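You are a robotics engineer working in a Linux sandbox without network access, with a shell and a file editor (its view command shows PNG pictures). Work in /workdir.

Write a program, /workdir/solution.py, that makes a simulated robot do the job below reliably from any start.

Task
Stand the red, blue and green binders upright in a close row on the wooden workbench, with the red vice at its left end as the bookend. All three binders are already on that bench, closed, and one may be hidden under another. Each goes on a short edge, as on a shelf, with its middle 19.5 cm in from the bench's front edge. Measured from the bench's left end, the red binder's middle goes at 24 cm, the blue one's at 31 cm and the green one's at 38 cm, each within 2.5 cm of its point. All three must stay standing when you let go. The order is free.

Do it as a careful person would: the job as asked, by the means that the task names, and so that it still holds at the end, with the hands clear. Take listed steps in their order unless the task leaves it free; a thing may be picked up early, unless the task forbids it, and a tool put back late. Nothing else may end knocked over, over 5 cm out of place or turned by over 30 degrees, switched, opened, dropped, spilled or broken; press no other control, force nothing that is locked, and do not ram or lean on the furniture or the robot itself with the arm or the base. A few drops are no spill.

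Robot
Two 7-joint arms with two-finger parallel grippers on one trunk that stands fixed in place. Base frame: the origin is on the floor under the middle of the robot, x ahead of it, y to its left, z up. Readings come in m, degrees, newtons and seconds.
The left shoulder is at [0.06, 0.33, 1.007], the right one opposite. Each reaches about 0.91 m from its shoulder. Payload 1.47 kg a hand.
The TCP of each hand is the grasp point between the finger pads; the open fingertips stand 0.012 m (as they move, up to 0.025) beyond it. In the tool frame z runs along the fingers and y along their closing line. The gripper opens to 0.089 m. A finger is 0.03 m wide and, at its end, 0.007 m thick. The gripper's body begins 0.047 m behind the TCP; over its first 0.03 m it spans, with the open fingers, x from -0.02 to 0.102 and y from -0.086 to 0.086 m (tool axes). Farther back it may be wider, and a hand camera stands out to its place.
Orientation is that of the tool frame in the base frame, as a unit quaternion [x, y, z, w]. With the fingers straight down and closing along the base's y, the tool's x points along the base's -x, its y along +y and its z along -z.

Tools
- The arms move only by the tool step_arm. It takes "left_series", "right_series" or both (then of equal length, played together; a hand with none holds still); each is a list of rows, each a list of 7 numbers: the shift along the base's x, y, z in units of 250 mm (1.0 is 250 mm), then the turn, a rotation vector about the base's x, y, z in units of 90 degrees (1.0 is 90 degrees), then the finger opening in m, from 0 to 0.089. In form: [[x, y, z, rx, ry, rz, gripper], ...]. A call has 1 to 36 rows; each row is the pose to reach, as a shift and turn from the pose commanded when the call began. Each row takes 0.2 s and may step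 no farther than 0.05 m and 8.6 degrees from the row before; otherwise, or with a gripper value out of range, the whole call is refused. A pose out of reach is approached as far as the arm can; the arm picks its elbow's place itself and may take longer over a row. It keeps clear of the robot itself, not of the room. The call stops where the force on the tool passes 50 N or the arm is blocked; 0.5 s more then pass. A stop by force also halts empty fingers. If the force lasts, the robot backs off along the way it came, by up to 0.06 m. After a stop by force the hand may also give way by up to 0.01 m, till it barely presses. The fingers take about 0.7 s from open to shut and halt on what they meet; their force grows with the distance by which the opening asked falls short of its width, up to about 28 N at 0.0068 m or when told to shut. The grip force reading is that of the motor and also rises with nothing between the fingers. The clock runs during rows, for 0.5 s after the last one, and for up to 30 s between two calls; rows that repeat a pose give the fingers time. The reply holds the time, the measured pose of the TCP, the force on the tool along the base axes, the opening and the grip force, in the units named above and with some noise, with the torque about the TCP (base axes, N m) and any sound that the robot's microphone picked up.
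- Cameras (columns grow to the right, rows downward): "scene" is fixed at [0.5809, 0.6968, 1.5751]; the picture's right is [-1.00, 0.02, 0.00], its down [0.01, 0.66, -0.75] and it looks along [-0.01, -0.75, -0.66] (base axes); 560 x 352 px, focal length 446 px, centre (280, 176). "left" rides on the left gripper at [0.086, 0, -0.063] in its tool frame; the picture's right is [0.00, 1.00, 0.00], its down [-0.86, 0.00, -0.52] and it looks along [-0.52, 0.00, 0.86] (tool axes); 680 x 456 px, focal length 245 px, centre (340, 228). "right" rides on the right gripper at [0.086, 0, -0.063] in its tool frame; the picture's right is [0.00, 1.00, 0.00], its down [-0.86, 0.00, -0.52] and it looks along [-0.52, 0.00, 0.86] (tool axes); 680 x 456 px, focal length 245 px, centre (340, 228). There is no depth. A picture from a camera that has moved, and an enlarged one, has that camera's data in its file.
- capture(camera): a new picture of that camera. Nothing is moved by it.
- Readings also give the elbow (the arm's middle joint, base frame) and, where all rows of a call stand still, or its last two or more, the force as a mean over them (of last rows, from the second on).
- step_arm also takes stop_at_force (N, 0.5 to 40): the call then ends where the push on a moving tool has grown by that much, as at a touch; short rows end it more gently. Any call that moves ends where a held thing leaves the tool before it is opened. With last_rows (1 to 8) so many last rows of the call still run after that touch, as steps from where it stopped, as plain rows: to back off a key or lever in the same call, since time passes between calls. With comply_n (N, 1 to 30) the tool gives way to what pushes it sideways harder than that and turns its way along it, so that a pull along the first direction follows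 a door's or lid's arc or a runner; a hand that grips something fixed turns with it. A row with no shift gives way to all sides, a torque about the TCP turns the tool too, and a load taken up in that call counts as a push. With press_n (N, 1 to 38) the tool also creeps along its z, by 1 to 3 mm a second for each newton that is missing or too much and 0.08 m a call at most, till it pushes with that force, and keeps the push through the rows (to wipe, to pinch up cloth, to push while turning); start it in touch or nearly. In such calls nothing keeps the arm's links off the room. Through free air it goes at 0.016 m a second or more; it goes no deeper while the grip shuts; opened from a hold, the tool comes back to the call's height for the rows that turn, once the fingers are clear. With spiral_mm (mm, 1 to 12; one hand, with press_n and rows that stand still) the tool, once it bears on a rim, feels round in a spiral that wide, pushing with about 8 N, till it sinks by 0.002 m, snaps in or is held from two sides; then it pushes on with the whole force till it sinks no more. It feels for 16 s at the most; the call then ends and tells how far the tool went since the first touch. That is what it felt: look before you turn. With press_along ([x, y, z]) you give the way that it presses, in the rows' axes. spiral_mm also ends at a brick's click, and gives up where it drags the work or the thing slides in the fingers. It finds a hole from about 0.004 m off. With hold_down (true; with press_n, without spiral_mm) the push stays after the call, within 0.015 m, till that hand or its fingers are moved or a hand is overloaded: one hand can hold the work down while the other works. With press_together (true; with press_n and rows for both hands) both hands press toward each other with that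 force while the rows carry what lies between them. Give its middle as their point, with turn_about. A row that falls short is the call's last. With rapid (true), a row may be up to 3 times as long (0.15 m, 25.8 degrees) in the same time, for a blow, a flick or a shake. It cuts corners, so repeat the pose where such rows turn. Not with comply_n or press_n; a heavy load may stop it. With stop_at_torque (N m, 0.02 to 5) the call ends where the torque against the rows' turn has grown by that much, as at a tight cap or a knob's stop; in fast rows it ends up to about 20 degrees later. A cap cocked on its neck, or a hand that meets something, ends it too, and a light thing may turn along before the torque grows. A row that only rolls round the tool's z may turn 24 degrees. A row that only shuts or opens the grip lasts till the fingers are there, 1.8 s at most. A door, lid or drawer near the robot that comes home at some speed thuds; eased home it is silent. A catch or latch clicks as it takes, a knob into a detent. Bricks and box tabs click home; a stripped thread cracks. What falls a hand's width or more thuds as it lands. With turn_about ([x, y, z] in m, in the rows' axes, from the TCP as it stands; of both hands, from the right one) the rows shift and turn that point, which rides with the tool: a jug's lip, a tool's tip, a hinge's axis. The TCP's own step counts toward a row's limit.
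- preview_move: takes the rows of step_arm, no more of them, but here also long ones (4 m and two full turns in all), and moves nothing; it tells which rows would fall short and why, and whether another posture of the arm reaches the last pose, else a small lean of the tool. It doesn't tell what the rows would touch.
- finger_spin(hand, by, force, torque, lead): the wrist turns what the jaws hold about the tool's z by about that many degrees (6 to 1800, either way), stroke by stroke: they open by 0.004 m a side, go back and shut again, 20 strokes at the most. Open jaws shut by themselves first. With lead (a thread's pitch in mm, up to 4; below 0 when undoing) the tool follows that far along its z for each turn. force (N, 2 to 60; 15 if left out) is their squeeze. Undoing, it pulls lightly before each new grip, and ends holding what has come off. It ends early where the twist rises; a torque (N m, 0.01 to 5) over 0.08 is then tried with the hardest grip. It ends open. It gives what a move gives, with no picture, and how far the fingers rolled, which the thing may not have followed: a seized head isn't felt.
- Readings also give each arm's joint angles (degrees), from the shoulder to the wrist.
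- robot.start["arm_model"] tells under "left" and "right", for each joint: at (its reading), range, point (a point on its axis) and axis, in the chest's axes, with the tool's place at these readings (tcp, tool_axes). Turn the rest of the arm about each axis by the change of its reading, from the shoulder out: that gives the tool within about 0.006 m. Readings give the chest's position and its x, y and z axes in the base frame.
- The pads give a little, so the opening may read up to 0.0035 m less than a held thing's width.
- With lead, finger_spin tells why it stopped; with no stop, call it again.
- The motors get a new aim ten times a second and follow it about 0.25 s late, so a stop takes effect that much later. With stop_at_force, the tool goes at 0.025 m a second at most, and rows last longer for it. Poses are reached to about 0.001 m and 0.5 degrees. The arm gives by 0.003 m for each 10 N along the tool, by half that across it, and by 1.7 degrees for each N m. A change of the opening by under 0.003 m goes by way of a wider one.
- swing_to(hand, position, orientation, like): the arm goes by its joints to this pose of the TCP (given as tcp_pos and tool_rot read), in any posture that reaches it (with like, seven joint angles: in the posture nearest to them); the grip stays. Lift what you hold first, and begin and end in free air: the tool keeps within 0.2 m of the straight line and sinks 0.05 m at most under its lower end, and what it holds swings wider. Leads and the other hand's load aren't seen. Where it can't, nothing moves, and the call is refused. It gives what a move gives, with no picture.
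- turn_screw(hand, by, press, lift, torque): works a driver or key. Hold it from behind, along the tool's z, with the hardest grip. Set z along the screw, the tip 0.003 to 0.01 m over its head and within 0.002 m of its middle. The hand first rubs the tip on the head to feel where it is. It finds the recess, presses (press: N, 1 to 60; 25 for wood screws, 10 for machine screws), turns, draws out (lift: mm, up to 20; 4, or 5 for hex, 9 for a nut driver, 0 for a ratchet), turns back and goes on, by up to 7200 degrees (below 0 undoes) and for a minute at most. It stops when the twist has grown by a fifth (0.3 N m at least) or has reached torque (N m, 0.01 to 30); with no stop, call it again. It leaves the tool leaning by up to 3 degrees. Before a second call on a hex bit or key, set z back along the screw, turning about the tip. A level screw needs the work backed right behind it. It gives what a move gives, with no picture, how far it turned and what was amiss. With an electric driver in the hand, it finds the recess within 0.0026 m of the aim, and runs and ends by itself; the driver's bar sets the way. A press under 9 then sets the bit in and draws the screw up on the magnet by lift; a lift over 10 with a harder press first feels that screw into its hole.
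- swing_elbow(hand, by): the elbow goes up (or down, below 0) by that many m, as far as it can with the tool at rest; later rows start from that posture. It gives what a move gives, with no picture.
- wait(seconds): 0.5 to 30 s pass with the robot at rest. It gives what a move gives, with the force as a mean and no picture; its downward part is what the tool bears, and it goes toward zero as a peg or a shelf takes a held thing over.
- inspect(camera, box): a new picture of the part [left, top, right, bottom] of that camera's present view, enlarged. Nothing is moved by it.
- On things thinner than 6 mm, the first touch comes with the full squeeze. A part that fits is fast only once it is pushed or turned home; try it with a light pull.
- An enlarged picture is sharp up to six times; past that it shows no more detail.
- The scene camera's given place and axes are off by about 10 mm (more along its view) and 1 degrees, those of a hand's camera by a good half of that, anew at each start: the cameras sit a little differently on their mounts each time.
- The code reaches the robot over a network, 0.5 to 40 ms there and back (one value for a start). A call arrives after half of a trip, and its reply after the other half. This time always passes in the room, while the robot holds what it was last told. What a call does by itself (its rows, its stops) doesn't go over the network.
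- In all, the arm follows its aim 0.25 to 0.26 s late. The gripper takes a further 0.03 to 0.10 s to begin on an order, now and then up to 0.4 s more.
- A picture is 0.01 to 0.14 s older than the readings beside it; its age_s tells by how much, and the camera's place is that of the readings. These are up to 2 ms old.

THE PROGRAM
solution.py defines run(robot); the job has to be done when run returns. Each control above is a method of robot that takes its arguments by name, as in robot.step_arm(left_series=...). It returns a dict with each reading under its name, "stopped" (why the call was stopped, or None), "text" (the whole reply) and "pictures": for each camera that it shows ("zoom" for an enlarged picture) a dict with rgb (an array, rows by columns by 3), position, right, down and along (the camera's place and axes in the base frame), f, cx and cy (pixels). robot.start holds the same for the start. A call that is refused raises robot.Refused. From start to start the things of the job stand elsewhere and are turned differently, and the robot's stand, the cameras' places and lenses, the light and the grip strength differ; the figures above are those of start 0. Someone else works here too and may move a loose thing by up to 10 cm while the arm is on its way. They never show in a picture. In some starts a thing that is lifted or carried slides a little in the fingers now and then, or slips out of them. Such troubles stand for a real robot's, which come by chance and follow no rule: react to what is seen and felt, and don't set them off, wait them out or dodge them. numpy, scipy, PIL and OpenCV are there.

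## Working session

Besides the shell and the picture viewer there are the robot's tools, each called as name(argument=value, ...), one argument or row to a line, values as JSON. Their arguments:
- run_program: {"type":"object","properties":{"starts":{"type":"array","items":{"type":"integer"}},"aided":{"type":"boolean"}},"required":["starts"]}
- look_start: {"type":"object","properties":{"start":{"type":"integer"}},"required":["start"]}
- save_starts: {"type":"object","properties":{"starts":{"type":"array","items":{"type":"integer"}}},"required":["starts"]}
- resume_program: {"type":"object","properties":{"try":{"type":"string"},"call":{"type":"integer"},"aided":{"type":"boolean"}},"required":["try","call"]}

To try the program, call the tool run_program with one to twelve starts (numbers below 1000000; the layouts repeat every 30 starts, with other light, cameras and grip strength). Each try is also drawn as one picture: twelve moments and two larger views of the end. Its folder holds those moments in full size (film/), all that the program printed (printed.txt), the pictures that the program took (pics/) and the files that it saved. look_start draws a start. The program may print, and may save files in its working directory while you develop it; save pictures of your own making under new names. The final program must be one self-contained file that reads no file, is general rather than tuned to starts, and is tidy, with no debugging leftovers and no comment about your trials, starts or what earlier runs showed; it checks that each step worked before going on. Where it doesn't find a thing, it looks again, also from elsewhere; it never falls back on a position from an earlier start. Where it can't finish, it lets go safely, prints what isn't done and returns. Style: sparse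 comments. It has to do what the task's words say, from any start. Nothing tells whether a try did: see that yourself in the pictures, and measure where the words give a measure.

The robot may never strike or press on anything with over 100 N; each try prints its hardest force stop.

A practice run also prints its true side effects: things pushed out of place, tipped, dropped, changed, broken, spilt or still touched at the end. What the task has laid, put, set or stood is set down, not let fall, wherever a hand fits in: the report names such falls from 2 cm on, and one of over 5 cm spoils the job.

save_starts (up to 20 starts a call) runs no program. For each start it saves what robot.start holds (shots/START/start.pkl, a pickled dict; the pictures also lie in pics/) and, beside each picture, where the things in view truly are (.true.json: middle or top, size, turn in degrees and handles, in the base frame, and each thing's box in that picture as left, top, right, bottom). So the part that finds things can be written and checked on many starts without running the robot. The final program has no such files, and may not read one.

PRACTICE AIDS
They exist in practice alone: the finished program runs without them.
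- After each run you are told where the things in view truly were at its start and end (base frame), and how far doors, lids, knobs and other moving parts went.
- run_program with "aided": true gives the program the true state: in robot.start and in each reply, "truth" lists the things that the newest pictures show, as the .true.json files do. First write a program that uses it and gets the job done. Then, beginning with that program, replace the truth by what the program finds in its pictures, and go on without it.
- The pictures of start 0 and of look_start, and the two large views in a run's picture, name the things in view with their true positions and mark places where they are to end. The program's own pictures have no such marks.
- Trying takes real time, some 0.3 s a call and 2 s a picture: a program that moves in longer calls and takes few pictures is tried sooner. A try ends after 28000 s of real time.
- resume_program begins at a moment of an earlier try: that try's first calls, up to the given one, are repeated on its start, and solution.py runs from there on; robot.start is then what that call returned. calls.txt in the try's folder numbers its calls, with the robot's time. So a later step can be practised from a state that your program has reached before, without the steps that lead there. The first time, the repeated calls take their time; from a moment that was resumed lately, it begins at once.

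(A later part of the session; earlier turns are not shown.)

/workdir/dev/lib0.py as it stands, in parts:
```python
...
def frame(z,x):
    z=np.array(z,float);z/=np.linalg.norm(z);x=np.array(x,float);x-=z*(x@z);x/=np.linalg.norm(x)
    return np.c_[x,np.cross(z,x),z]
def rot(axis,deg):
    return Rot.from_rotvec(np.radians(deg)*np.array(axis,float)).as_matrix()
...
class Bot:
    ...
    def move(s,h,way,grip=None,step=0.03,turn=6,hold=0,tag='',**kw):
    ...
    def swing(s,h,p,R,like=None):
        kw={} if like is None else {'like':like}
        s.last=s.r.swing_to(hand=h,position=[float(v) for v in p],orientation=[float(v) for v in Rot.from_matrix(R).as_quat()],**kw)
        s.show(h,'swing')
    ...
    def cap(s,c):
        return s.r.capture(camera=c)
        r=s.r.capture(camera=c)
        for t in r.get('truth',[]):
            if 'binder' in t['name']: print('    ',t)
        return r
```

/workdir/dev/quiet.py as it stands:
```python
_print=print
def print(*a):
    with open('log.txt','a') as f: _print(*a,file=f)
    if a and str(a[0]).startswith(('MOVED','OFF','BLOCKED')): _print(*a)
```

run_program(
  starts=[7,8,9,10,12,13,14,15,16,17,18,19],
  aided=true,
)

```text
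start 7: the program ran to its end; ended at 118 s after 69 calls; force stops 0; side effects: none; picture: runs/007_start7/film.png
truly, at the start (base frame, m): report binder middle [0.6, 0.18, 0.925], turned 26.0 degrees; fitting bench top top [0.855, -0.25, 0.9], turned -90.0 degrees; report binder middle [0.59, -0.105, 0.975], turned 50.0 degrees; report binder middle [0.6, -0.115, 0.925], turned 20.0 degrees; vice screw bar middle [0.45, 0.41, 0.946], turned to -0.0 degrees (shut 0.0, open 200.0); vice jaw middle [0.524, 0.41, 0.97], slid to -0.0 (shut 0.0, open 0.08)
truly, at the end (base frame, m): report binder middle [0.726, 0.26, 1.045], turned 89.0 degrees; fitting bench top top [0.855, -0.25, 0.9], turned -90.0 degrees; report binder middle [0.725, 0.191, 1.045], turned 89.0 degrees; report binder middle [0.724, 0.122, 1.045], turned 89.0 degrees; vice jaw middle [0.524, 0.41, 0.97], slid to -0.0 (shut 0.0, open 0.08); vice screw bar middle [0.45, 0.41, 0.946], turned to -0.0 degrees (shut 0.0, open 200.0)
truly, parts that move: vice screw bar turns from 0 (shut) to 200 (open) degrees: -0 at the start, -0 to -0 on the way, -0 at the end; vice jaw slides from 0 (shut) to 80 (open) mm: -0 at the start, -0 to -0 on the way, -0 at the end; left fitting bench drawer slides from 0 (shut) to 415 (open) mm: 0 at the start, 0 to 0 on the way, 0 at the end

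start 8: the program ran to its end; ended at 119 s after 69 calls; force stops 0; side effects: none; picture: runs/007_start8/film.png
truly, at the start (base frame, m): report binder middle [0.65, 0.13, 0.925], turned 26.0 degrees; fitting bench top top [0.905, -0.3, 0.9], turned -90.0 degrees; report binder middle [0.64, -0.155, 0.975], turned 50.0 degrees; report binder middle [0.65, -0.165, 0.925], turned 20.0 degrees; vice screw bar middle [0.5, 0.36, 0.946], turned to -0.0 degrees (shut 0.0, open 200.0); vice jaw middle [0.575, 0.36, 0.97], slid to -0.0 (shut 0.0, open 0.08)
truly, at the end (base frame, m): report binder middle [0.777, 0.21, 1.045], turned 89.0 degrees; fitting bench top top [0.905, -0.3, 0.9], turned -90.0 degrees; report binder middle [0.776, 0.141, 1.045], turned 90.0 degrees; report binder middle [0.774, 0.071, 1.045], turned 91.0 degrees; vice jaw middle [0.575, 0.36, 0.97], slid to -0.0 (shut 0.0, open 0.08); left fitting bench drawer middle [0.778, 0.029, 0.778], slid to 0.0 (shut 0.0, open 0.415); vice screw bar middle [0.5, 0.36, 0.946], turned to -0.0 degrees (shut 0.0, open 200.0)
truly, parts that move: vice screw bar turns from 0 (shut) to 200 (open) degrees: -0 at the start, -0 to -0 on the way, -0 at the end; vice jaw slides from 0 (shut) to 80 (open) mm: -0 at the start, -0 to -0 on the way, -0 at the end; left fitting bench drawer slides from 0 (shut) to 415 (open) mm: 0 at the start, 0 to 0 on the way, 0 at the end

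start 9: the program ran to its end; ended at 117 s after 69 calls; force stops 0; side effects: none; picture: runs/007_start9/film.png
truly, at the start (base frame, m): report binder middle [0.65, 0.18, 0.925], turned 26.0 degrees; fitting bench top top [0.905, -0.25, 0.9], turned -90.0 degrees; report binder middle [0.64, -0.105, 0.975], turned 50.0 degrees; report binder middle [0.65, -0.115, 0.925], turned 20.0 degrees; vice screw bar middle [0.5, 0.41, 0.946], turned to -0.0 degrees (shut 0.0, open 200.0); vice jaw middle [0.574, 0.41, 0.97], slid to -0.0 (shut 0.0, open 0.08)
truly, at the end (base frame, m): report binder middle [0.775, 0.261, 1.045], turned 89.0 degrees; fitting bench top top [0.905, -0.25, 0.9], turned -90.0 degrees; report binder middle [0.776, 0.189, 1.045], turned 89.0 degrees; report binder middle [0.774, 0.118, 1.045], turned 90.0 degrees; vice jaw middle [0.574, 0.41, 0.97], slid to -0.0 (shut 0.0, open 0.08); vice screw bar middle [0.5, 0.41, 0.946], turned to -0.0 degrees (shut 0.0, open 200.0)
truly, parts that move: vice screw bar turns from 0 (shut) to 200 (open) degrees: -0 at the start, -0 to -0 on the way, -0 at the end; vice jaw slides from 0 (shut) to 80 (open) mm: -0 at the start, -0 to -0 on the way, -0 at the end; left fitting bench drawer slides from 0 (shut) to 415 (open) mm: 0 at the start, 0 to 0 on the way, 0 at the end

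start 10: the program ran to its end; ended at 118 s after 69 calls; force stops 0; side effects: none; picture: runs/007_start10/film.png
truly, at the start (base frame, m): report binder middle [0.6, 0.13, 0.925], turned 26.0 degrees; fitting bench top top [0.855, -0.3, 0.9], turned -90.0 degrees; report binder middle [0.59, -0.155, 0.975], turned 50.0 degrees; report binder middle [0.6, -0.165, 0.925], turned 20.0 degrees; vice screw bar middle [0.45, 0.36, 0.946], turned to -0.0 degrees (shut 0.0, open 200.0); vice jaw middle [0.525, 0.36, 0.97], slid to -0.0 (shut 0.0, open 0.08)
truly, at the end (base frame, m): report binder middle [0.725, 0.211, 1.045], turned 90.0 degrees; fitting bench top top [0.855, -0.3, 0.9], turned -90.0 degrees; report binder middle [0.726, 0.141, 1.045], turned 89.0 degrees; report binder middle [0.725, 0.071, 1.045], turned 90.0 degrees; vice jaw middle [0.525, 0.36, 0.97], slid to -0.0 (shut 0.0, open 0.08); vice screw bar middle [0.45, 0.36, 0.946], turned to -0.0 degrees (shut 0.0, open 200.0)
truly, parts that move: vice screw bar turns from 0 (shut) to 200 (open) degrees: -0 at the start, -0 to -0 on the way, -0 at the end; vice jaw slides from 0 (shut) to 80 (open) mm: -0 at the start, -0 to -0 on the way, -0 at the end; left fitting bench drawer slides from 0 (shut) to 415 (open) mm: 0 at the start, 0 to 0 on the way, 0 at the end

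start 12: the program ran to its end; ended at 117 s after 69 calls; force stops 0; side effects: none; picture: runs/007_start12/film.png
truly, at the start (base frame, m): report binder middle [0.6, 0.08, 0.925], turned 26.0 degrees; fitting bench top top [0.855, -0.35, 0.9], turned -90.0 degrees; report binder middle [0.59, -0.205, 0.975], turned 50.0 degrees; report binder middle [0.6, -0.215, 0.925], turned 20.0 degrees; vice screw bar middle [0.45, 0.31, 0.946], turned to -0.0 degrees (shut 0.0, open 200.0); vice jaw middle [0.524, 0.31, 0.97], slid to -0.0 (shut 0.0, open 0.08)
truly, at the end (base frame, m): report binder middle [0.728, 0.16, 1.045], turned 90.0 degrees; fitting bench top top [0.855, -0.35, 0.9], turned -90.0 degrees; report binder middle [0.725, 0.092, 1.045], turned 90.0 degrees; report binder middle [0.724, 0.02, 1.045], turned 90.0 degrees; vice jaw middle [0.524, 0.31, 0.97], slid to -0.0 (shut 0.0, open 0.08); vice screw bar middle [0.45, 0.31, 0.946], turned to -0.0 degrees (shut 0.0, open 200.0)
truly, parts that move: vice screw bar turns from 0 (shut) to 200 (open) degrees: -0 at the start, -0 to -0 on the way, -0 at the end; vice jaw slides from 0 (shut) to 80 (open) mm: -0 at the start, -0 to -0 on the way, -0 at the end; left fitting bench drawer slides from 0 (shut) to 415 (open) mm: 0 at the start, 0 to 0 on the way, 0 at the end

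start 13: the program ran to its end; ended at 119 s after 69 calls; force stops 0; side effects: none; picture: runs/007_start13/film.png
truly, at the start (base frame, m): report binder middle [0.6, 0.08, 0.925], turned 26.0 degrees; fitting bench top top [0.855, -0.35, 0.9], turned -90.0 degrees; report binder middle [0.59, -0.205, 0.975], turned 50.0 degrees; report binder middle [0.6, -0.215, 0.925], turned 20.0 degrees; vice screw bar middle [0.45, 0.31, 0.946], turned to -0.0 degrees (shut 0.0, open 200.0); vice jaw middle [0.524, 0.31, 0.97], slid to -0.0 (shut 0.0, open 0.08)
truly, at the end (base frame, m): report binder middle [0.723, 0.161, 1.045], turned 90.0 degrees; fitting bench top top [0.855, -0.35, 0.9], turned -90.0 degrees; report binder middle [0.725, 0.089, 1.045], turned 89.0 degrees; report binder middle [0.724, 0.02, 1.045], turned 90.0 degrees; vice jaw middle [0.524, 0.31, 0.97], slid to -0.0 (shut 0.0, open 0.08); vice screw bar middle [0.45, 0.31, 0.946], turned to -0.0 degrees (shut 0.0, open 200.0)
truly, parts that move: vice screw bar turns from 0 (shut) to 200 (open) degrees: -0 at the start, -0 to -0 on the way, -0 at the end; vice jaw slides from 0 (shut) to 80 (open) mm: -0 at the start, -0 to -0 on the way, -0 at the end; left fitting bench drawer slides from 0 (shut) to 415 (open) mm: 0 at the start, 0 to 0 on the way, 0 at the end

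start 14: the program ran to its end; ended at 115 s after 69 calls; force stops 0; side effects: none; picture: runs/007_start14/film.png
truly, at the start (base frame, m): report binder middle [0.6, 0.13, 0.925], turned 26.0 degrees; report binder middle [0.59, -0.155, 0.975], turned 50.0 degrees; report binder middle [0.6, -0.165, 0.925], turned 20.0 degrees; vice screw bar middle [0.45, 0.36, 0.946], turned to -0.0 degrees (shut 0.0, open 200.0); vice jaw middle [0.524, 0.36, 0.97], slid to -0.0 (shut 0.0, open 0.08)
truly, at the end (base frame, m): report binder middle [0.724, 0.212, 1.045], turned 90.0 degrees; fitting bench top top [0.855, -0.3, 0.9], turned -90.0 degrees; report binder middle [0.724, 0.141, 1.045], turned 90.0 degrees; report binder middle [0.724, 0.071, 1.045], turned 90.0 degrees; vice jaw middle [0.524, 0.36, 0.97], slid to -0.0 (shut 0.0, open 0.08); vice screw bar middle [0.45, 0.36, 0.946], turned to -0.0 degrees (shut 0.0, open 200.0)
truly, parts that move: vice screw bar turns from 0 (shut) to 200 (open) degrees: -0 at the start, -0 to -0 on the way, -0 at the end; vice jaw slides from 0 (shut) to 80 (open) mm: -0 at the start, -0 to -0 on the way, -0 at the end; left fitting bench drawer slides from 0 (shut) to 415 (open) mm: 0 at the start, 0 to 0 on the way, 0 at the end

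start 15: the program ran to its end; ended at 116 s after 69 calls; force stops 0; side effects: none; picture: runs/007_start15/film.png
truly, at the start (base frame, m): report binder middle [0.6, 0.08, 0.925], turned 26.0 degrees; fitting bench top top [0.855, -0.35, 0.9], turned -90.0 degrees; report binder middle [0.59, -0.205, 0.975], turned 50.0 degrees; report binder middle [0.6, -0.215, 0.925], turned 20.0 degrees; vice screw bar middle [0.45, 0.31, 0.946], turned to -0.0 degrees (shut 0.0, open 200.0); vice jaw middle [0.524, 0.31, 0.97], slid to -0.0 (shut 0.0, open 0.08)
truly, at the end (base frame, m): report binder middle [0.726, 0.161, 1.045], turned 89.0 degrees; fitting bench top top [0.855, -0.35, 0.9], turned -90.0 degrees; report binder middle [0.725, 0.091, 1.045], turned 90.0 degrees; report binder middle [0.724, 0.021, 1.045], turned 91.0 degrees; vice jaw middle [0.524, 0.31, 0.97], slid to -0.0 (shut 0.0, open 0.08); vice screw bar middle [0.45, 0.31, 0.946], turned to -0.0 degrees (shut 0.0, open 200.0)
truly, parts that move: vice screw bar turns from 0 (shut) to 200 (open) degrees: -0 at the start, -0 to -0 on the way, -0 at the end; vice jaw slides from 0 (shut) to 80 (open) mm: -0 at the start, -0 to -0 on the way, -0 at the end; left fitting bench drawer slides from 0 (shut) to 415 (open) mm: 0 at the start, 0 to 0 on the way, 0 at the end

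start 16: the program ran to its end; ended at 117 s after 69 calls; force stops 0; side effects: none; picture: runs/007_start16/film.png
truly, at the start (base frame, m): report binder middle [0.55, 0.13, 0.925], turned 26.0 degrees; fitting bench top top [0.805, -0.3, 0.9], turned -90.0 degrees; report binder middle [0.54, -0.155, 0.975], turned 50.0 degrees; report binder middle [0.55, -0.165, 0.925], turned 20.0 degrees; vice screw bar middle [0.4, 0.36, 0.946], turned to -0.0 degrees (shut 0.0, open 200.0); vice jaw middle [0.474, 0.36, 0.97], slid to -0.0 (shut 0.0, open 0.08)
truly, at the end (base frame, m): report binder middle [0.675, 0.211, 1.045], turned 89.0 degrees; fitting bench top top [0.805, -0.3, 0.9], turned -90.0 degrees; report binder middle [0.675, 0.14, 1.045], turned 90.0 degrees; report binder middle [0.675, 0.07, 1.045], turned 90.0 degrees; vice jaw middle [0.474, 0.36, 0.97], slid to -0.0 (shut 0.0, open 0.08); vice screw bar middle [0.4, 0.36, 0.946], turned to -0.0 degrees (shut 0.0, open 200.0)
truly, parts that move: vice screw bar turns from 0 (shut) to 200 (open) degrees: -0 at the start, -0 to -0 on the way, -0 at the end; vice jaw slides from 0 (shut) to 80 (open) mm: -0 at the start, -0 to -0 on the way, -0 at the end; left fitting bench drawer slides from 0 (shut) to 415 (open) mm: 0 at the start, 0 to 0 on the way, 0 at the end

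start 17: the program ran to its end; ended at 116 s after 69 calls; force stops 0; side effects: none; picture: runs/007_start17/film.png
truly, at the start (base frame, m): report binder middle [0.6, 0.18, 0.925], turned 26.0 degrees; fitting bench top top [0.855, -0.25, 0.9], turned -90.0 degrees; report binder middle [0.59, -0.105, 0.975], turned 50.0 degrees; report binder middle [0.6, -0.115, 0.925], turned 20.0 degrees; vice screw bar middle [0.45, 0.41, 0.946], turned to -0.0 degrees (shut 0.0, open 200.0); vice jaw middle [0.525, 0.41, 0.97], slid to -0.0 (shut 0.0, open 0.08)
truly, at the end (base frame, m): report binder middle [0.724, 0.261, 1.045], turned 90.0 degrees; fitting bench top top [0.855, -0.25, 0.9], turned -90.0 degrees; report binder middle [0.723, 0.192, 1.045], turned 88.0 degrees; report binder middle [0.725, 0.119, 1.045], turned 89.0 degrees; vice jaw middle [0.525, 0.41, 0.97], slid to -0.0 (shut 0.0, open 0.08); vice screw bar middle [0.45, 0.41, 0.946], turned to -0.0 degrees (shut 0.0, open 200.0)
truly, parts that move: vice screw bar turns from 0 (shut) to 200 (open) degrees: -0 at the start, -0 to -0 on the way, -0 at the end; vice jaw slides from 0 (shut) to 80 (open) mm: -0 at the start, -0 to -0 on the way, -0 at the end; left fitting bench drawer slides from 0 (shut) to 415 (open) mm: 0 at the start, 0 to 0 on the way, 0 at the end

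start 18: the program ran to its end; ended at 116 s after 69 calls; force stops 0; side effects: none; picture: runs/007_start18/film.png
truly, at the start (base frame, m): report binder middle [0.55, 0.13, 0.925], turned 26.0 degrees; fitting bench top top [0.805, -0.3, 0.9], turned -90.0 degrees; report binder middle [0.54, -0.155, 0.975], turned 50.0 degrees; report binder middle [0.55, -0.165, 0.925], turned 20.0 degrees; vice screw bar middle [0.4, 0.36, 0.946], turned to -0.0 degrees (shut 0.0, open 200.0); vice jaw middle [0.474, 0.36, 0.97], slid to -0.0 (shut 0.0, open 0.08)
truly, at the end (base frame, m): report binder middle [0.674, 0.212, 1.045], turned 89.0 degrees; fitting bench top top [0.805, -0.3, 0.9], turned -90.0 degrees; report binder middle [0.674, 0.141, 1.045], turned 90.0 degrees; report binder middle [0.674, 0.069, 1.045], turned 90.0 degrees; vice jaw middle [0.474, 0.36, 0.97], slid to -0.0 (shut 0.0, open 0.08); vice screw bar middle [0.4, 0.36, 0.946], turned to -0.0 degrees (shut 0.0, open 200.0)
truly, parts that move: vice screw bar turns from 0 (shut) to 200 (open) degrees: -0 at the start, -0 to -0 on the way, -0 at the end; vice jaw slides from 0 (shut) to 80 (open) mm: -0 at the start, -0 to -0 on the way, -0 at the end; left fitting bench drawer slides from 0 (shut) to 415 (open) mm: 0 at the start, 0 to 0 on the way, 0 at the end

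start 19: the program ran to its end; ended at 118 s after 69 calls; force stops 0; side effects: none; picture: runs/007_start19/film.png
truly, at the start (base frame, m): report binder middle [0.65, 0.13, 0.925], turned 26.0 degrees; fitting bench top top [0.905, -0.3, 0.9], turned -90.0 degrees; report binder middle [0.64, -0.155, 0.975], turned 50.0 degrees; report binder middle [0.65, -0.165, 0.925], turned 20.0 degrees; vice screw bar middle [0.5, 0.36, 0.946], turned to -0.0 degrees (shut 0.0, open 200.0); vice jaw middle [0.575, 0.36, 0.97], slid to -0.0 (shut 0.0, open 0.08)
truly, at the end (base frame, m): report binder middle [0.777, 0.212, 1.045], turned 90.0 degrees; fitting bench top top [0.905, -0.3, 0.9], turned -90.0 degrees; report binder middle [0.773, 0.142, 1.045], turned 89.0 degrees; report binder middle [0.775, 0.071, 1.045], turned 90.0 degrees; vice jaw middle [0.575, 0.36, 0.97], slid to -0.0 (shut 0.0, open 0.08); vice screw bar middle [0.5, 0.36, 0.946], turned to -0.0 degrees (shut 0.0, open 200.0)
truly, parts that move: vice screw bar turns from 0 (shut) to 200 (open) degrees: -0 at the start, -0 to -0 on the way, -0 at the end; vice jaw slides from 0 (shut) to 80 (open) mm: -0 at the start, -0 to -0 on the way, -0 at the end; left fitting bench drawer slides from 0 (shut) to 415 (open) mm: 0 at the start, 0 to 0 on the way, 0 at the end
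```

```bash
cd /workdir; cat > dev/e3.py <<'E'
import pickle
X,Y,Z=np.eye(3)
UP=frame((1,0,0),(0,0,1))
def view(cam,tilt=0,spin=0):
    R=rot(X,tilt)@rot(Z,spin)@rot(Y,58.8)@UP
    return np.array(cam)-R@np.array([0.086,0,-0.063]),R
def run(robot):
    b=Bot(robot)
    red=max([np.array(t['centre']) for t in robot.start['truth'] if 'binder' in t['name']],key=lambda c:c[1])
    X0=red[0]-0.07; Y0=red[1]+0.32
    out=[]
    for h,s in(('left',1),('right',-1)):
        b.swing(h,*view((0.55,0.3*s,1.45)),like=[25,-10,-5,80,-12,87,20])
        out.append((h,b.cap(h)['pictures'][h]))
    for h,s,y in(('left',1,Y0-0.2),('right',-1,Y0-0.75)):
        for cam,tilt,spin in(((X0+0.02,y,1.42),0,45),((X0+0.02,y,1.36),-15*s,-45),((X0-0.03,0.44*s,1.45),-22*s,0)):
            b.move(h,[view(cam,tilt,spin)],hold=1)
            out.append((h,b.cap(h)['pictures'][h]))
    pickle.dump((X0,Y0,out),open('views.pkl','wb'))
E
cat dev/quiet.py dev/lib0.py dev/e3.py > solution.py
```

```text
(no output)
```

run_program(
  starts=[0,2,3,5,19,22],
  aided=true,
)

```text
start 0: the program ran to its end; ended at 25 s after 16 calls; force stops 0; side effects: none; picture: runs/008_start0/film.png
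truly, at the start (base frame, m): report binder middle [0.65, 0.18, 0.925], turned 26.0 degrees; fitting bench top top [0.905, -0.25, 0.9], turned -90.0 degrees; report binder middle [0.64, -0.105, 0.975], turned 50.0 degrees; report binder middle [0.65, -0.115, 0.925], turned 20.0 degrees; vice screw bar middle [0.5, 0.41, 0.946], turned to -0.0 degrees (shut 0.0, open 200.0); vice jaw middle [0.574, 0.41, 0.97], slid to -0.0 (shut 0.0, open 0.08)
truly, at the end (base frame, m): report binder middle [0.65, 0.18, 0.925], turned 26.0 degrees; fitting bench top top [0.905, -0.25, 0.9], turned -90.0 degrees; report binder middle [0.64, -0.105, 0.975], turned 50.0 degrees; report binder middle [0.65, -0.115, 0.925], turned 20.0 degrees; vice jaw middle [0.574, 0.41, 0.97], slid to -0.0 (shut 0.0, open 0.08); vice screw bar middle [0.5, 0.41, 0.946], turned to -0.0 degrees (shut 0.0, open 200.0)
truly, parts that move: vice screw bar turns from 0 (shut) to 200 (open) degrees: -0 at the start, -0 to -0 on the way, -0 at the end; vice jaw slides from 0 (shut) to 80 (open) mm: -0 at the start, -0 to -0 on the way, -0 at the end

start 2: the program ran to its end; ended at 25 s after 16 calls; force stops 0; side effects: none; picture: runs/008_start2/film.png
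truly, at the start (base frame, m): report binder middle [0.55, 0.18, 0.925], turned 26.0 degrees; fitting bench top top [0.805, -0.25, 0.9], turned -90.0 degrees; report binder middle [0.54, -0.105, 0.975], turned 50.0 degrees; report binder middle [0.55, -0.115, 0.925], turned 20.0 degrees; vice screw bar middle [0.4, 0.41, 0.946], turned to -0.0 degrees (shut 0.0, open 200.0); vice jaw middle [0.475, 0.41, 0.97], slid to -0.0 (shut 0.0, open 0.08)
truly, at the end (base frame, m): report binder middle [0.55, 0.18, 0.925], turned 26.0 degrees; fitting bench top top [0.805, -0.25, 0.9], turned -90.0 degrees; report binder middle [0.54, -0.105, 0.975], turned 50.0 degrees; report binder middle [0.55, -0.115, 0.925], turned 20.0 degrees; vice jaw middle [0.475, 0.41, 0.97], slid to -0.0 (shut 0.0, open 0.08); vice screw bar middle [0.4, 0.41, 0.946], turned to -0.0 degrees (shut 0.0, open 200.0)
truly, parts that move: vice screw bar turns from 0 (shut) to 200 (open) degrees: -0 at the start, -0 to -0 on the way, -0 at the end; vice jaw slides from 0 (shut) to 80 (open) mm: -0 at the start, -0 to -0 on the way, -0 at the end

start 3: the program ran to its end; ended at 25 s after 16 calls; force stops 0; side effects: none; picture: runs/008_start3/film.png
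truly, at the start (base frame, m): report binder middle [0.6, 0.13, 0.925], turned 26.0 degrees; fitting bench top top [0.855, -0.3, 0.9], turned -90.0 degrees; report binder middle [0.59, -0.155, 0.975], turned 50.0 degrees; report binder middle [0.6, -0.165, 0.925], turned 20.0 degrees; vice screw bar middle [0.45, 0.36, 0.946], turned to -0.0 degrees (shut 0.0, open 200.0); vice jaw middle [0.525, 0.36, 0.97], slid to -0.0 (shut 0.0, open 0.08)
truly, at the end (base frame, m): report binder middle [0.6, 0.13, 0.925], turned 26.0 degrees; fitting bench top top [0.855, -0.3, 0.9], turned -90.0 degrees; report binder middle [0.59, -0.155, 0.975], turned 50.0 degrees; report binder middle [0.6, -0.165, 0.925], turned 20.0 degrees; vice jaw middle [0.525, 0.36, 0.97], slid to -0.0 (shut 0.0, open 0.08); vice screw bar middle [0.45, 0.36, 0.946], turned to -0.0 degrees (shut 0.0, open 200.0)
truly, parts that move: vice screw bar turns from 0 (shut) to 200 (open) degrees: -0 at the start, -0 to -0 on the way, -0 at the end; vice jaw slides from 0 (shut) to 80 (open) mm: -0 at the start, -0 to -0 on the way, -0 at the end

start 5: the program ran to its end; ended at 26 s after 16 calls; force stops 0; side effects: none; picture: runs/008_start5/film.png
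truly, at the start (base frame, m): report binder middle [0.65, 0.08, 0.925], turned 26.0 degrees; fitting bench top top [0.905, -0.35, 0.9], turned -90.0 degrees; report binder middle [0.64, -0.205, 0.975], turned 50.0 degrees; report binder middle [0.65, -0.215, 0.925], turned 20.0 degrees; vice screw bar middle [0.5, 0.31, 0.946], turned to -0.0 degrees (shut 0.0, open 200.0); vice jaw middle [0.574, 0.31, 0.97], slid to -0.0 (shut 0.0, open 0.08)
truly, at the end (base frame, m): report binder middle [0.65, 0.08, 0.925], turned 26.0 degrees; fitting bench top top [0.905, -0.35, 0.9], turned -90.0 degrees; report binder middle [0.64, -0.205, 0.975], turned 50.0 degrees; report binder middle [0.65, -0.215, 0.925], turned 20.0 degrees; vice jaw middle [0.574, 0.31, 0.97], slid to -0.0 (shut 0.0, open 0.08); vice screw bar middle [0.5, 0.31, 0.946], turned to -0.0 degrees (shut 0.0, open 200.0)
truly, parts that move: vice screw bar turns from 0 (shut) to 200 (open) degrees: -0 at the start, -0 to -0 on the way, -0 at the end; vice jaw slides from 0 (shut) to 80 (open) mm: -0 at the start, -0 to -0 on the way, -0 at the end

start 19: the program ran to its end; ended at 24 s after 16 calls; force stops 0; side effects: none; picture: runs/008_start19/film.png
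truly, at the start (base frame, m): report binder middle [0.65, 0.13, 0.925], turned 26.0 degrees; fitting bench top top [0.905, -0.3, 0.9], turned -90.0 degrees; report binder middle [0.64, -0.155, 0.975], turned 50.0 degrees; report binder middle [0.65, -0.165, 0.925], turned 20.0 degrees; vice screw bar middle [0.5, 0.36, 0.946], turned to -0.0 degrees (shut 0.0, open 200.0); vice jaw middle [0.575, 0.36, 0.97], slid to -0.0 (shut 0.0, open 0.08)
truly, at the end (base frame, m): report binder middle [0.65, 0.13, 0.925], turned 26.0 degrees; fitting bench top top [0.905, -0.3, 0.9], turned -90.0 degrees; report binder middle [0.64, -0.155, 0.975], turned 50.0 degrees; report binder middle [0.65, -0.165, 0.925], turned 20.0 degrees; vice jaw middle [0.575, 0.36, 0.97], slid to -0.0 (shut 0.0, open 0.08); vice screw bar middle [0.5, 0.36, 0.946], turned to -0.0 degrees (shut 0.0, open 200.0)
truly, parts that move: vice screw bar turns from 0 (shut) to 200 (open) degrees: -0 at the start, -0 to -0 on the way, -0 at the end; vice jaw slides from 0 (shut) to 80 (open) mm: -0 at the start, -0 to -0 on the way, -0 at the end

start 22: the program ran to its end; ended at 25 s after 16 calls; force stops 0; side effects: none; picture: runs/008_start22/film.png
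truly, at the start (base frame, m): report binder middle [0.55, 0.08, 0.925], turned 26.0 degrees; fitting bench top top [0.805, -0.35, 0.9], turned -90.0 degrees; report binder middle [0.54, -0.205, 0.975], turned 50.0 degrees; report binder middle [0.55, -0.215, 0.925], turned 20.0 degrees; vice screw bar middle [0.4, 0.31, 0.946], turned to -0.0 degrees (shut 0.0, open 200.0); vice jaw middle [0.474, 0.31, 0.97], slid to -0.0 (shut 0.0, open 0.08)
truly, at the end (base frame, m): report binder middle [0.55, 0.08, 0.925], turned 26.0 degrees; fitting bench top top [0.805, -0.35, 0.9], turned -90.0 degrees; report binder middle [0.54, -0.205, 0.975], turned 50.0 degrees; report binder middle [0.55, -0.215, 0.925], turned 20.0 degrees; vice jaw middle [0.474, 0.31, 0.97], slid to -0.0 (shut 0.0, open 0.08); vice screw bar middle [0.4, 0.31, 0.946], turned to -0.0 degrees (shut 0.0, open 200.0)
truly, parts that move: vice screw bar turns from 0 (shut) to 200 (open) degrees: -0 at the start, -0 to -0 on the way, -0 at the end; vice jaw slides from 0 (shut) to 80 (open) mm: -0 at the start, -0 to -0 on the way, -0 at the end
```

```bash
cd /workdir; ls runs/008_start0; sed 's/ x \[.*w 0/ /' runs/008_start5/log.txt | cut -c1-200; python3 - <<'E'
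import pickle,numpy as np
from PIL import Image
im=Image.new('RGB',(680*2,456*4))
X0,Y0,v=pickle.load(open('/workdir/runs/008_start5/views.pkl','rb'))
for i,k in enumerate([0,1,2,5,3,6,4,7]):
    im.paste(Image.fromarray(v[k][1]['rgb']),(680*(i%2),456*(i//2)))
im.save('/workdir/pics/v.png')
E
```

```text
calls.txt
film
film.png
log.txt
pics
printed.txt
solution.py
views.pkl
swing left t 3.5 p [0.5092 0.3002 1.3516] z [ 0.5182  0.     -0.8552] .0888 0.0 q [21.3, -13.6, -11.8, 77.2, -7.4, 85.2, 7.6] None []
swing right t 7.1 p [ 0.5088 -0.3003  1.3515] z [ 0.5145 -0.0005 -0.8575] .0889 0.1 q [23.8, -13.7, -13.5, 77.1, -8.2, 85.6, 8.2] None []
 left t 10.0 p [0.5668 0.1774 1.323 ] z [ 0.3777  0.3543 -0.8555] .0888 0.0 q [32.4, 29.5, -0.2, 21.5, -33.8, 115.9, 56.7] None ['left hand out of reach, approached as far as the arm can: row 8 (row 8
 left t 14.6 p [0.5721 0.2018 1.2571] z [ 0.3689 -0.5759 -0.7296] .0888 0.0 q [20.5, -7.5, -18.3, 92.2, 34.1, 70.9, -44.5] None []
 left t 16.9 p [0.5099 0.4028 1.3579] z [ 0.5157 -0.326  -0.7923] .0888 0.1 q [7.4, -8.8, -27.0, 72.1, 25.0, 91.1, -8.2] None []
 right t 19.2 p [ 0.5708 -0.3791  1.3214] z [ 0.3682  0.3648 -0.8552] .0889 0.1 q [11.0, 11.3, -39.9, 53.8, 38.2, 103.3, -58.9] None []
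 right t 23.2 p [ 0.5718 -0.2962  1.2728] z [ 0.3712 -0.1346 -0.9187] .0889 0.2 q [26.2, -0.9, -17.0, 74.2, -11.4, 86.1, 55.8] None []
 right t 25.5 p [ 0.5086 -0.4028  1.357 ] z [ 0.5164  0.3249 -0.7923] .0889 0.1 q [30.8, -12.7, -43.3, 73.4, 17.4, 88.6, -3.9] None []
```

View /workdir/pics/v.png

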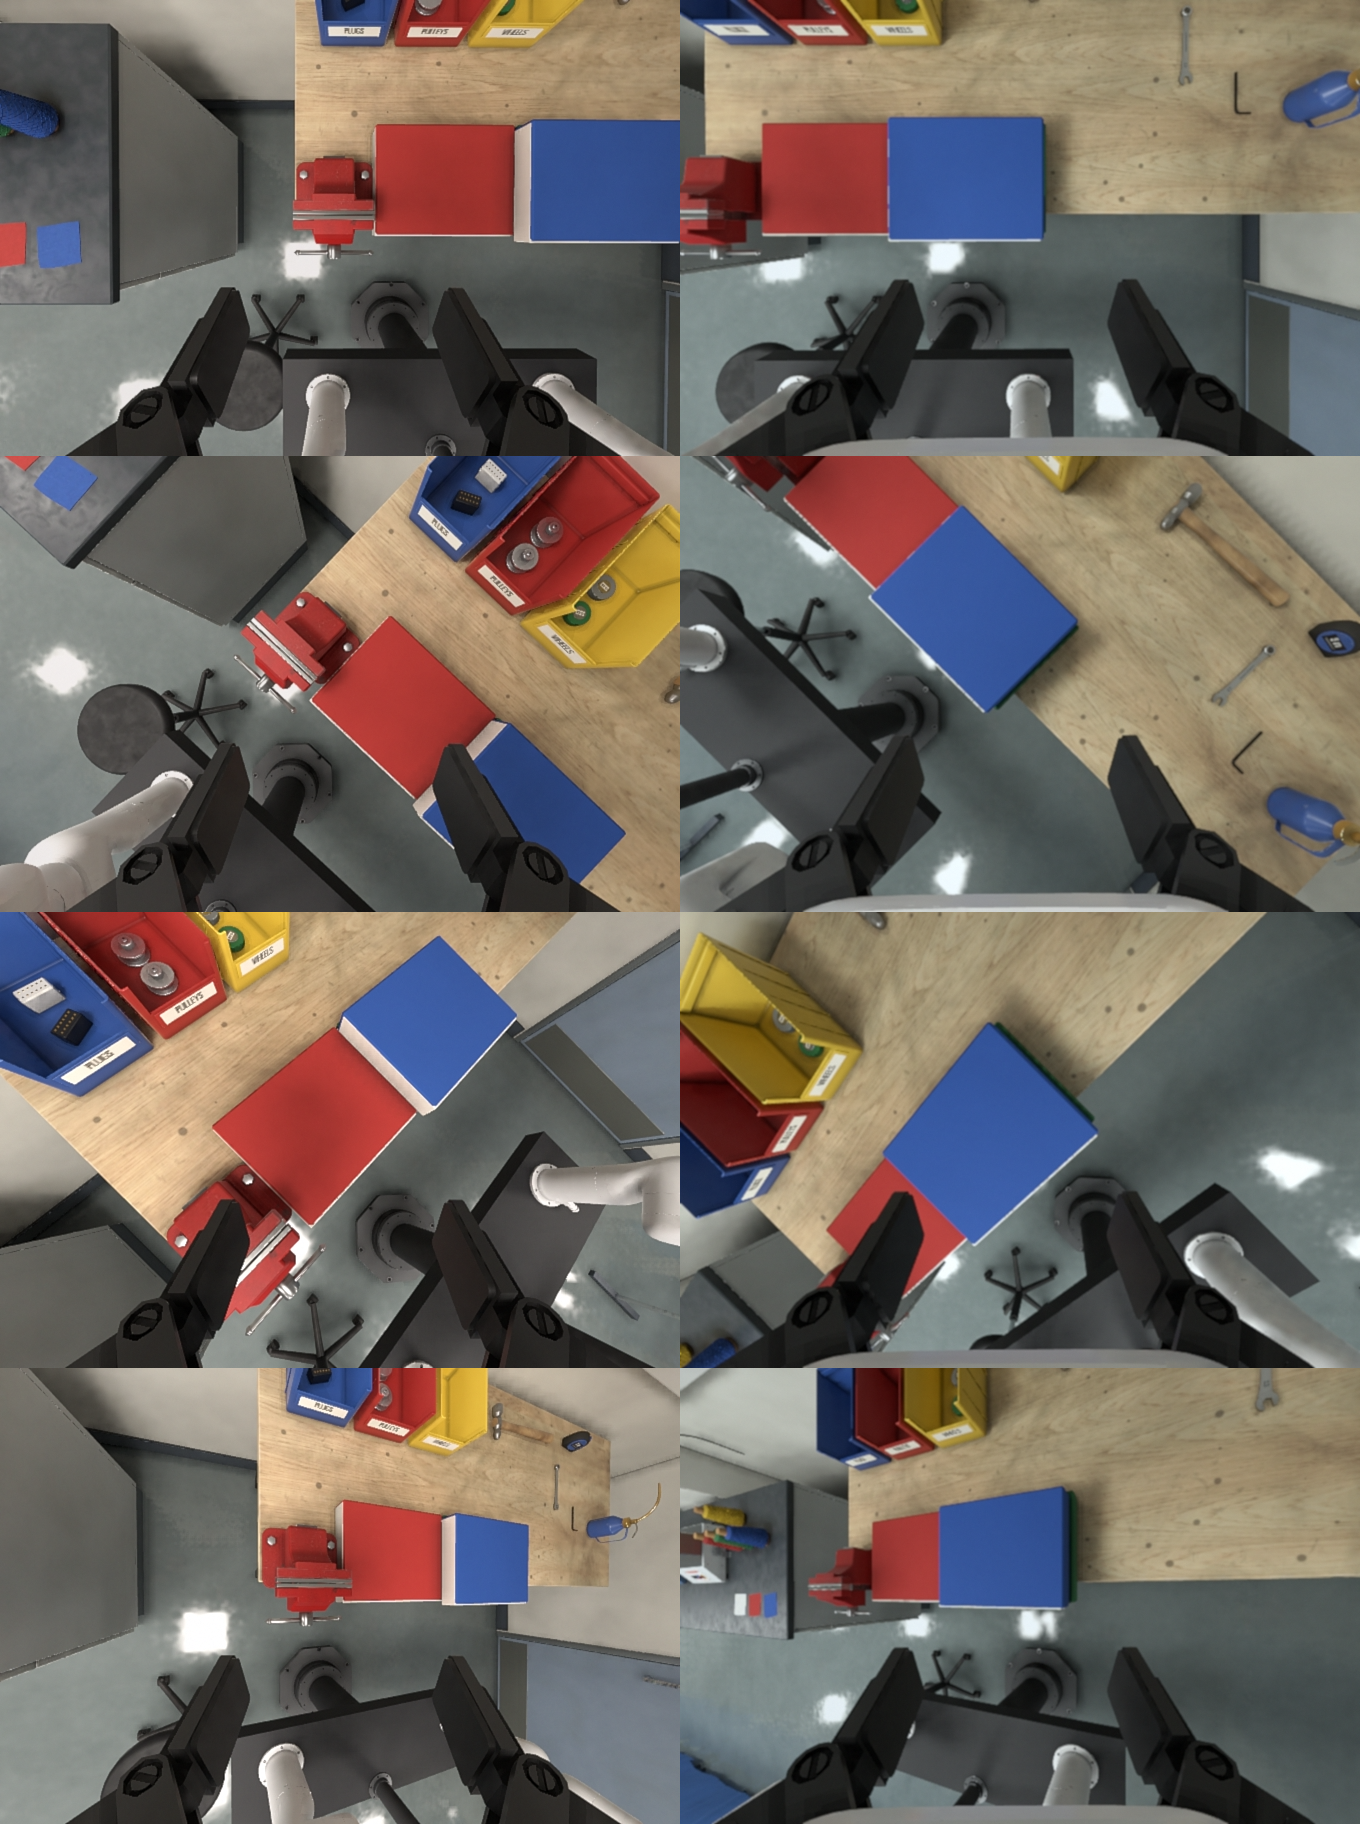

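```bash
cd /workdir; cat > dev/col.py <<'E'
import pickle,json,numpy as np,cv2
np.set_printoptions(precision=2,suppress=True,linewidth=200)
def proj(p,P):
    d=P-p['position']; z=d@p['along']
    return np.c_[p['cx']+p['f']*(d@p['right'])/z,p['cy']+p['f']*(d@p['down'])/z]
def grid(x,y,z): return np.array([(a,b,c) for a in np.linspace(*x,6) for b in np.linspace(*y,8) for c in np.linspace(*z,2)])
res={}
for s in range(40):
    st=pickle.load(open(f'shots/{s}/start.pkl','rb'))
    th=json.load(open(f'shots/{s}/pics/000_right.true.json'))['things']
    red=max([t['centre'] for t in th if 'binder' in t['name']],key=lambda c:c[1]); X0=red[0]-.07;Y0=red[1]+.32
    for cam in('left','right'):
        p=st['pictures'][cam]; im=cv2.GaussianBlur(p['rgb'],(0,0),0.8).astype(float)+4
        for name,P in dict(wood=grid((X0+.03,X0+.1),(Y0-1,Y0-.85),(.9,.9)),red=grid((X0-.03,X0),(Y0-.4,Y0-.22),(.95,.95)),blue=grid((X0-.04,X0),(Y0-.7,Y0-.5),(1,1)),white=grid((X0-.055,X0-.055),(Y0-.7,Y0-.5),(.97,.98)),floor=grid((.4,.55),(-.6,-.3),(0,0))).items():
            uv=proj(p,P).astype(int); ok=(uv>=0).all(1)&(uv[:,0]<680)&(uv[:,1]<456)
            if ok.mean()<.8: continue
            c=np.median(im[uv[ok,1],uv[ok,0]],0)
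            if c.max()<60: continue
            res.setdefault(name,[]).append([*c,np.log(c[0]/c[1]),np.log(c[2]/c[1]),np.log(c[0]/c[2])])
for k,v in res.items():
    v=np.array(v); print(k,len(v),'R G B logR/G logB/G logR/B'); print(np.percentile(v,[0,5,50,95,100],axis=0))
E
python3 dev/col.py
```

```text
wood 44 R G B logR/G logB/G logR/B
[[153.   130.5  100.     0.05  -0.32   0.17]
 [157.15 137.53 102.8    0.08  -0.29   0.29]
 [184.5  163.   128.5    0.14  -0.25   0.38]
 [217.4  189.35 152.47   0.18  -0.18   0.46]
 [251.5  216.5  164.     0.22  -0.09   0.49]]
red 78 R G B logR/G logB/G logR/B
[[153.5   50.5   46.     0.96  -0.16   0.99]
 [170.32  56.92  51.92   1.    -0.14   1.05]
 [198.5   68.75  63.5    1.06  -0.09   1.15]
 [238.3   83.07  77.     1.11  -0.03   1.24]
 [254.    90.    81.5    1.18   0.     1.32]]
blue 73 R G B logR/G logB/G logR/B
[[ 41.    63.   112.    -0.51   0.47  -1.14]
 [ 48.    73.2  126.8   -0.49   0.52  -1.08]
 [ 58.    88.   156.5   -0.41   0.56  -0.97]
 [ 70.8  106.4  184.2   -0.36   0.61  -0.86]
 [ 81.   120.   206.    -0.28   0.64  -0.81]]
white 75 R G B logR/G logB/G logR/B
[[143.   140.   131.    -0.06  -0.12  -0.07]
 [168.4  160.7  151.4   -0.04  -0.11  -0.02]
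 [193.5  189.   180.5    0.03  -0.07   0.09]
 [230.45 223.35 215.6    0.07  -0.     0.16]
 [253.   245.   234.5    0.13   0.02   0.24]]
floor 80 R G B logR/G logB/G logR/B
[[ 71.    75.    71.    -0.14  -0.11  -0.17]
 [ 79.47  84.95  79.9   -0.11  -0.1   -0.11]
 [ 94.5   98.75  95.75  -0.05  -0.05   0.  ]
 [116.07 123.25 120.     0.     0.01   0.09]
 [132.5  134.5  126.     0.06   0.03   0.16]]
```

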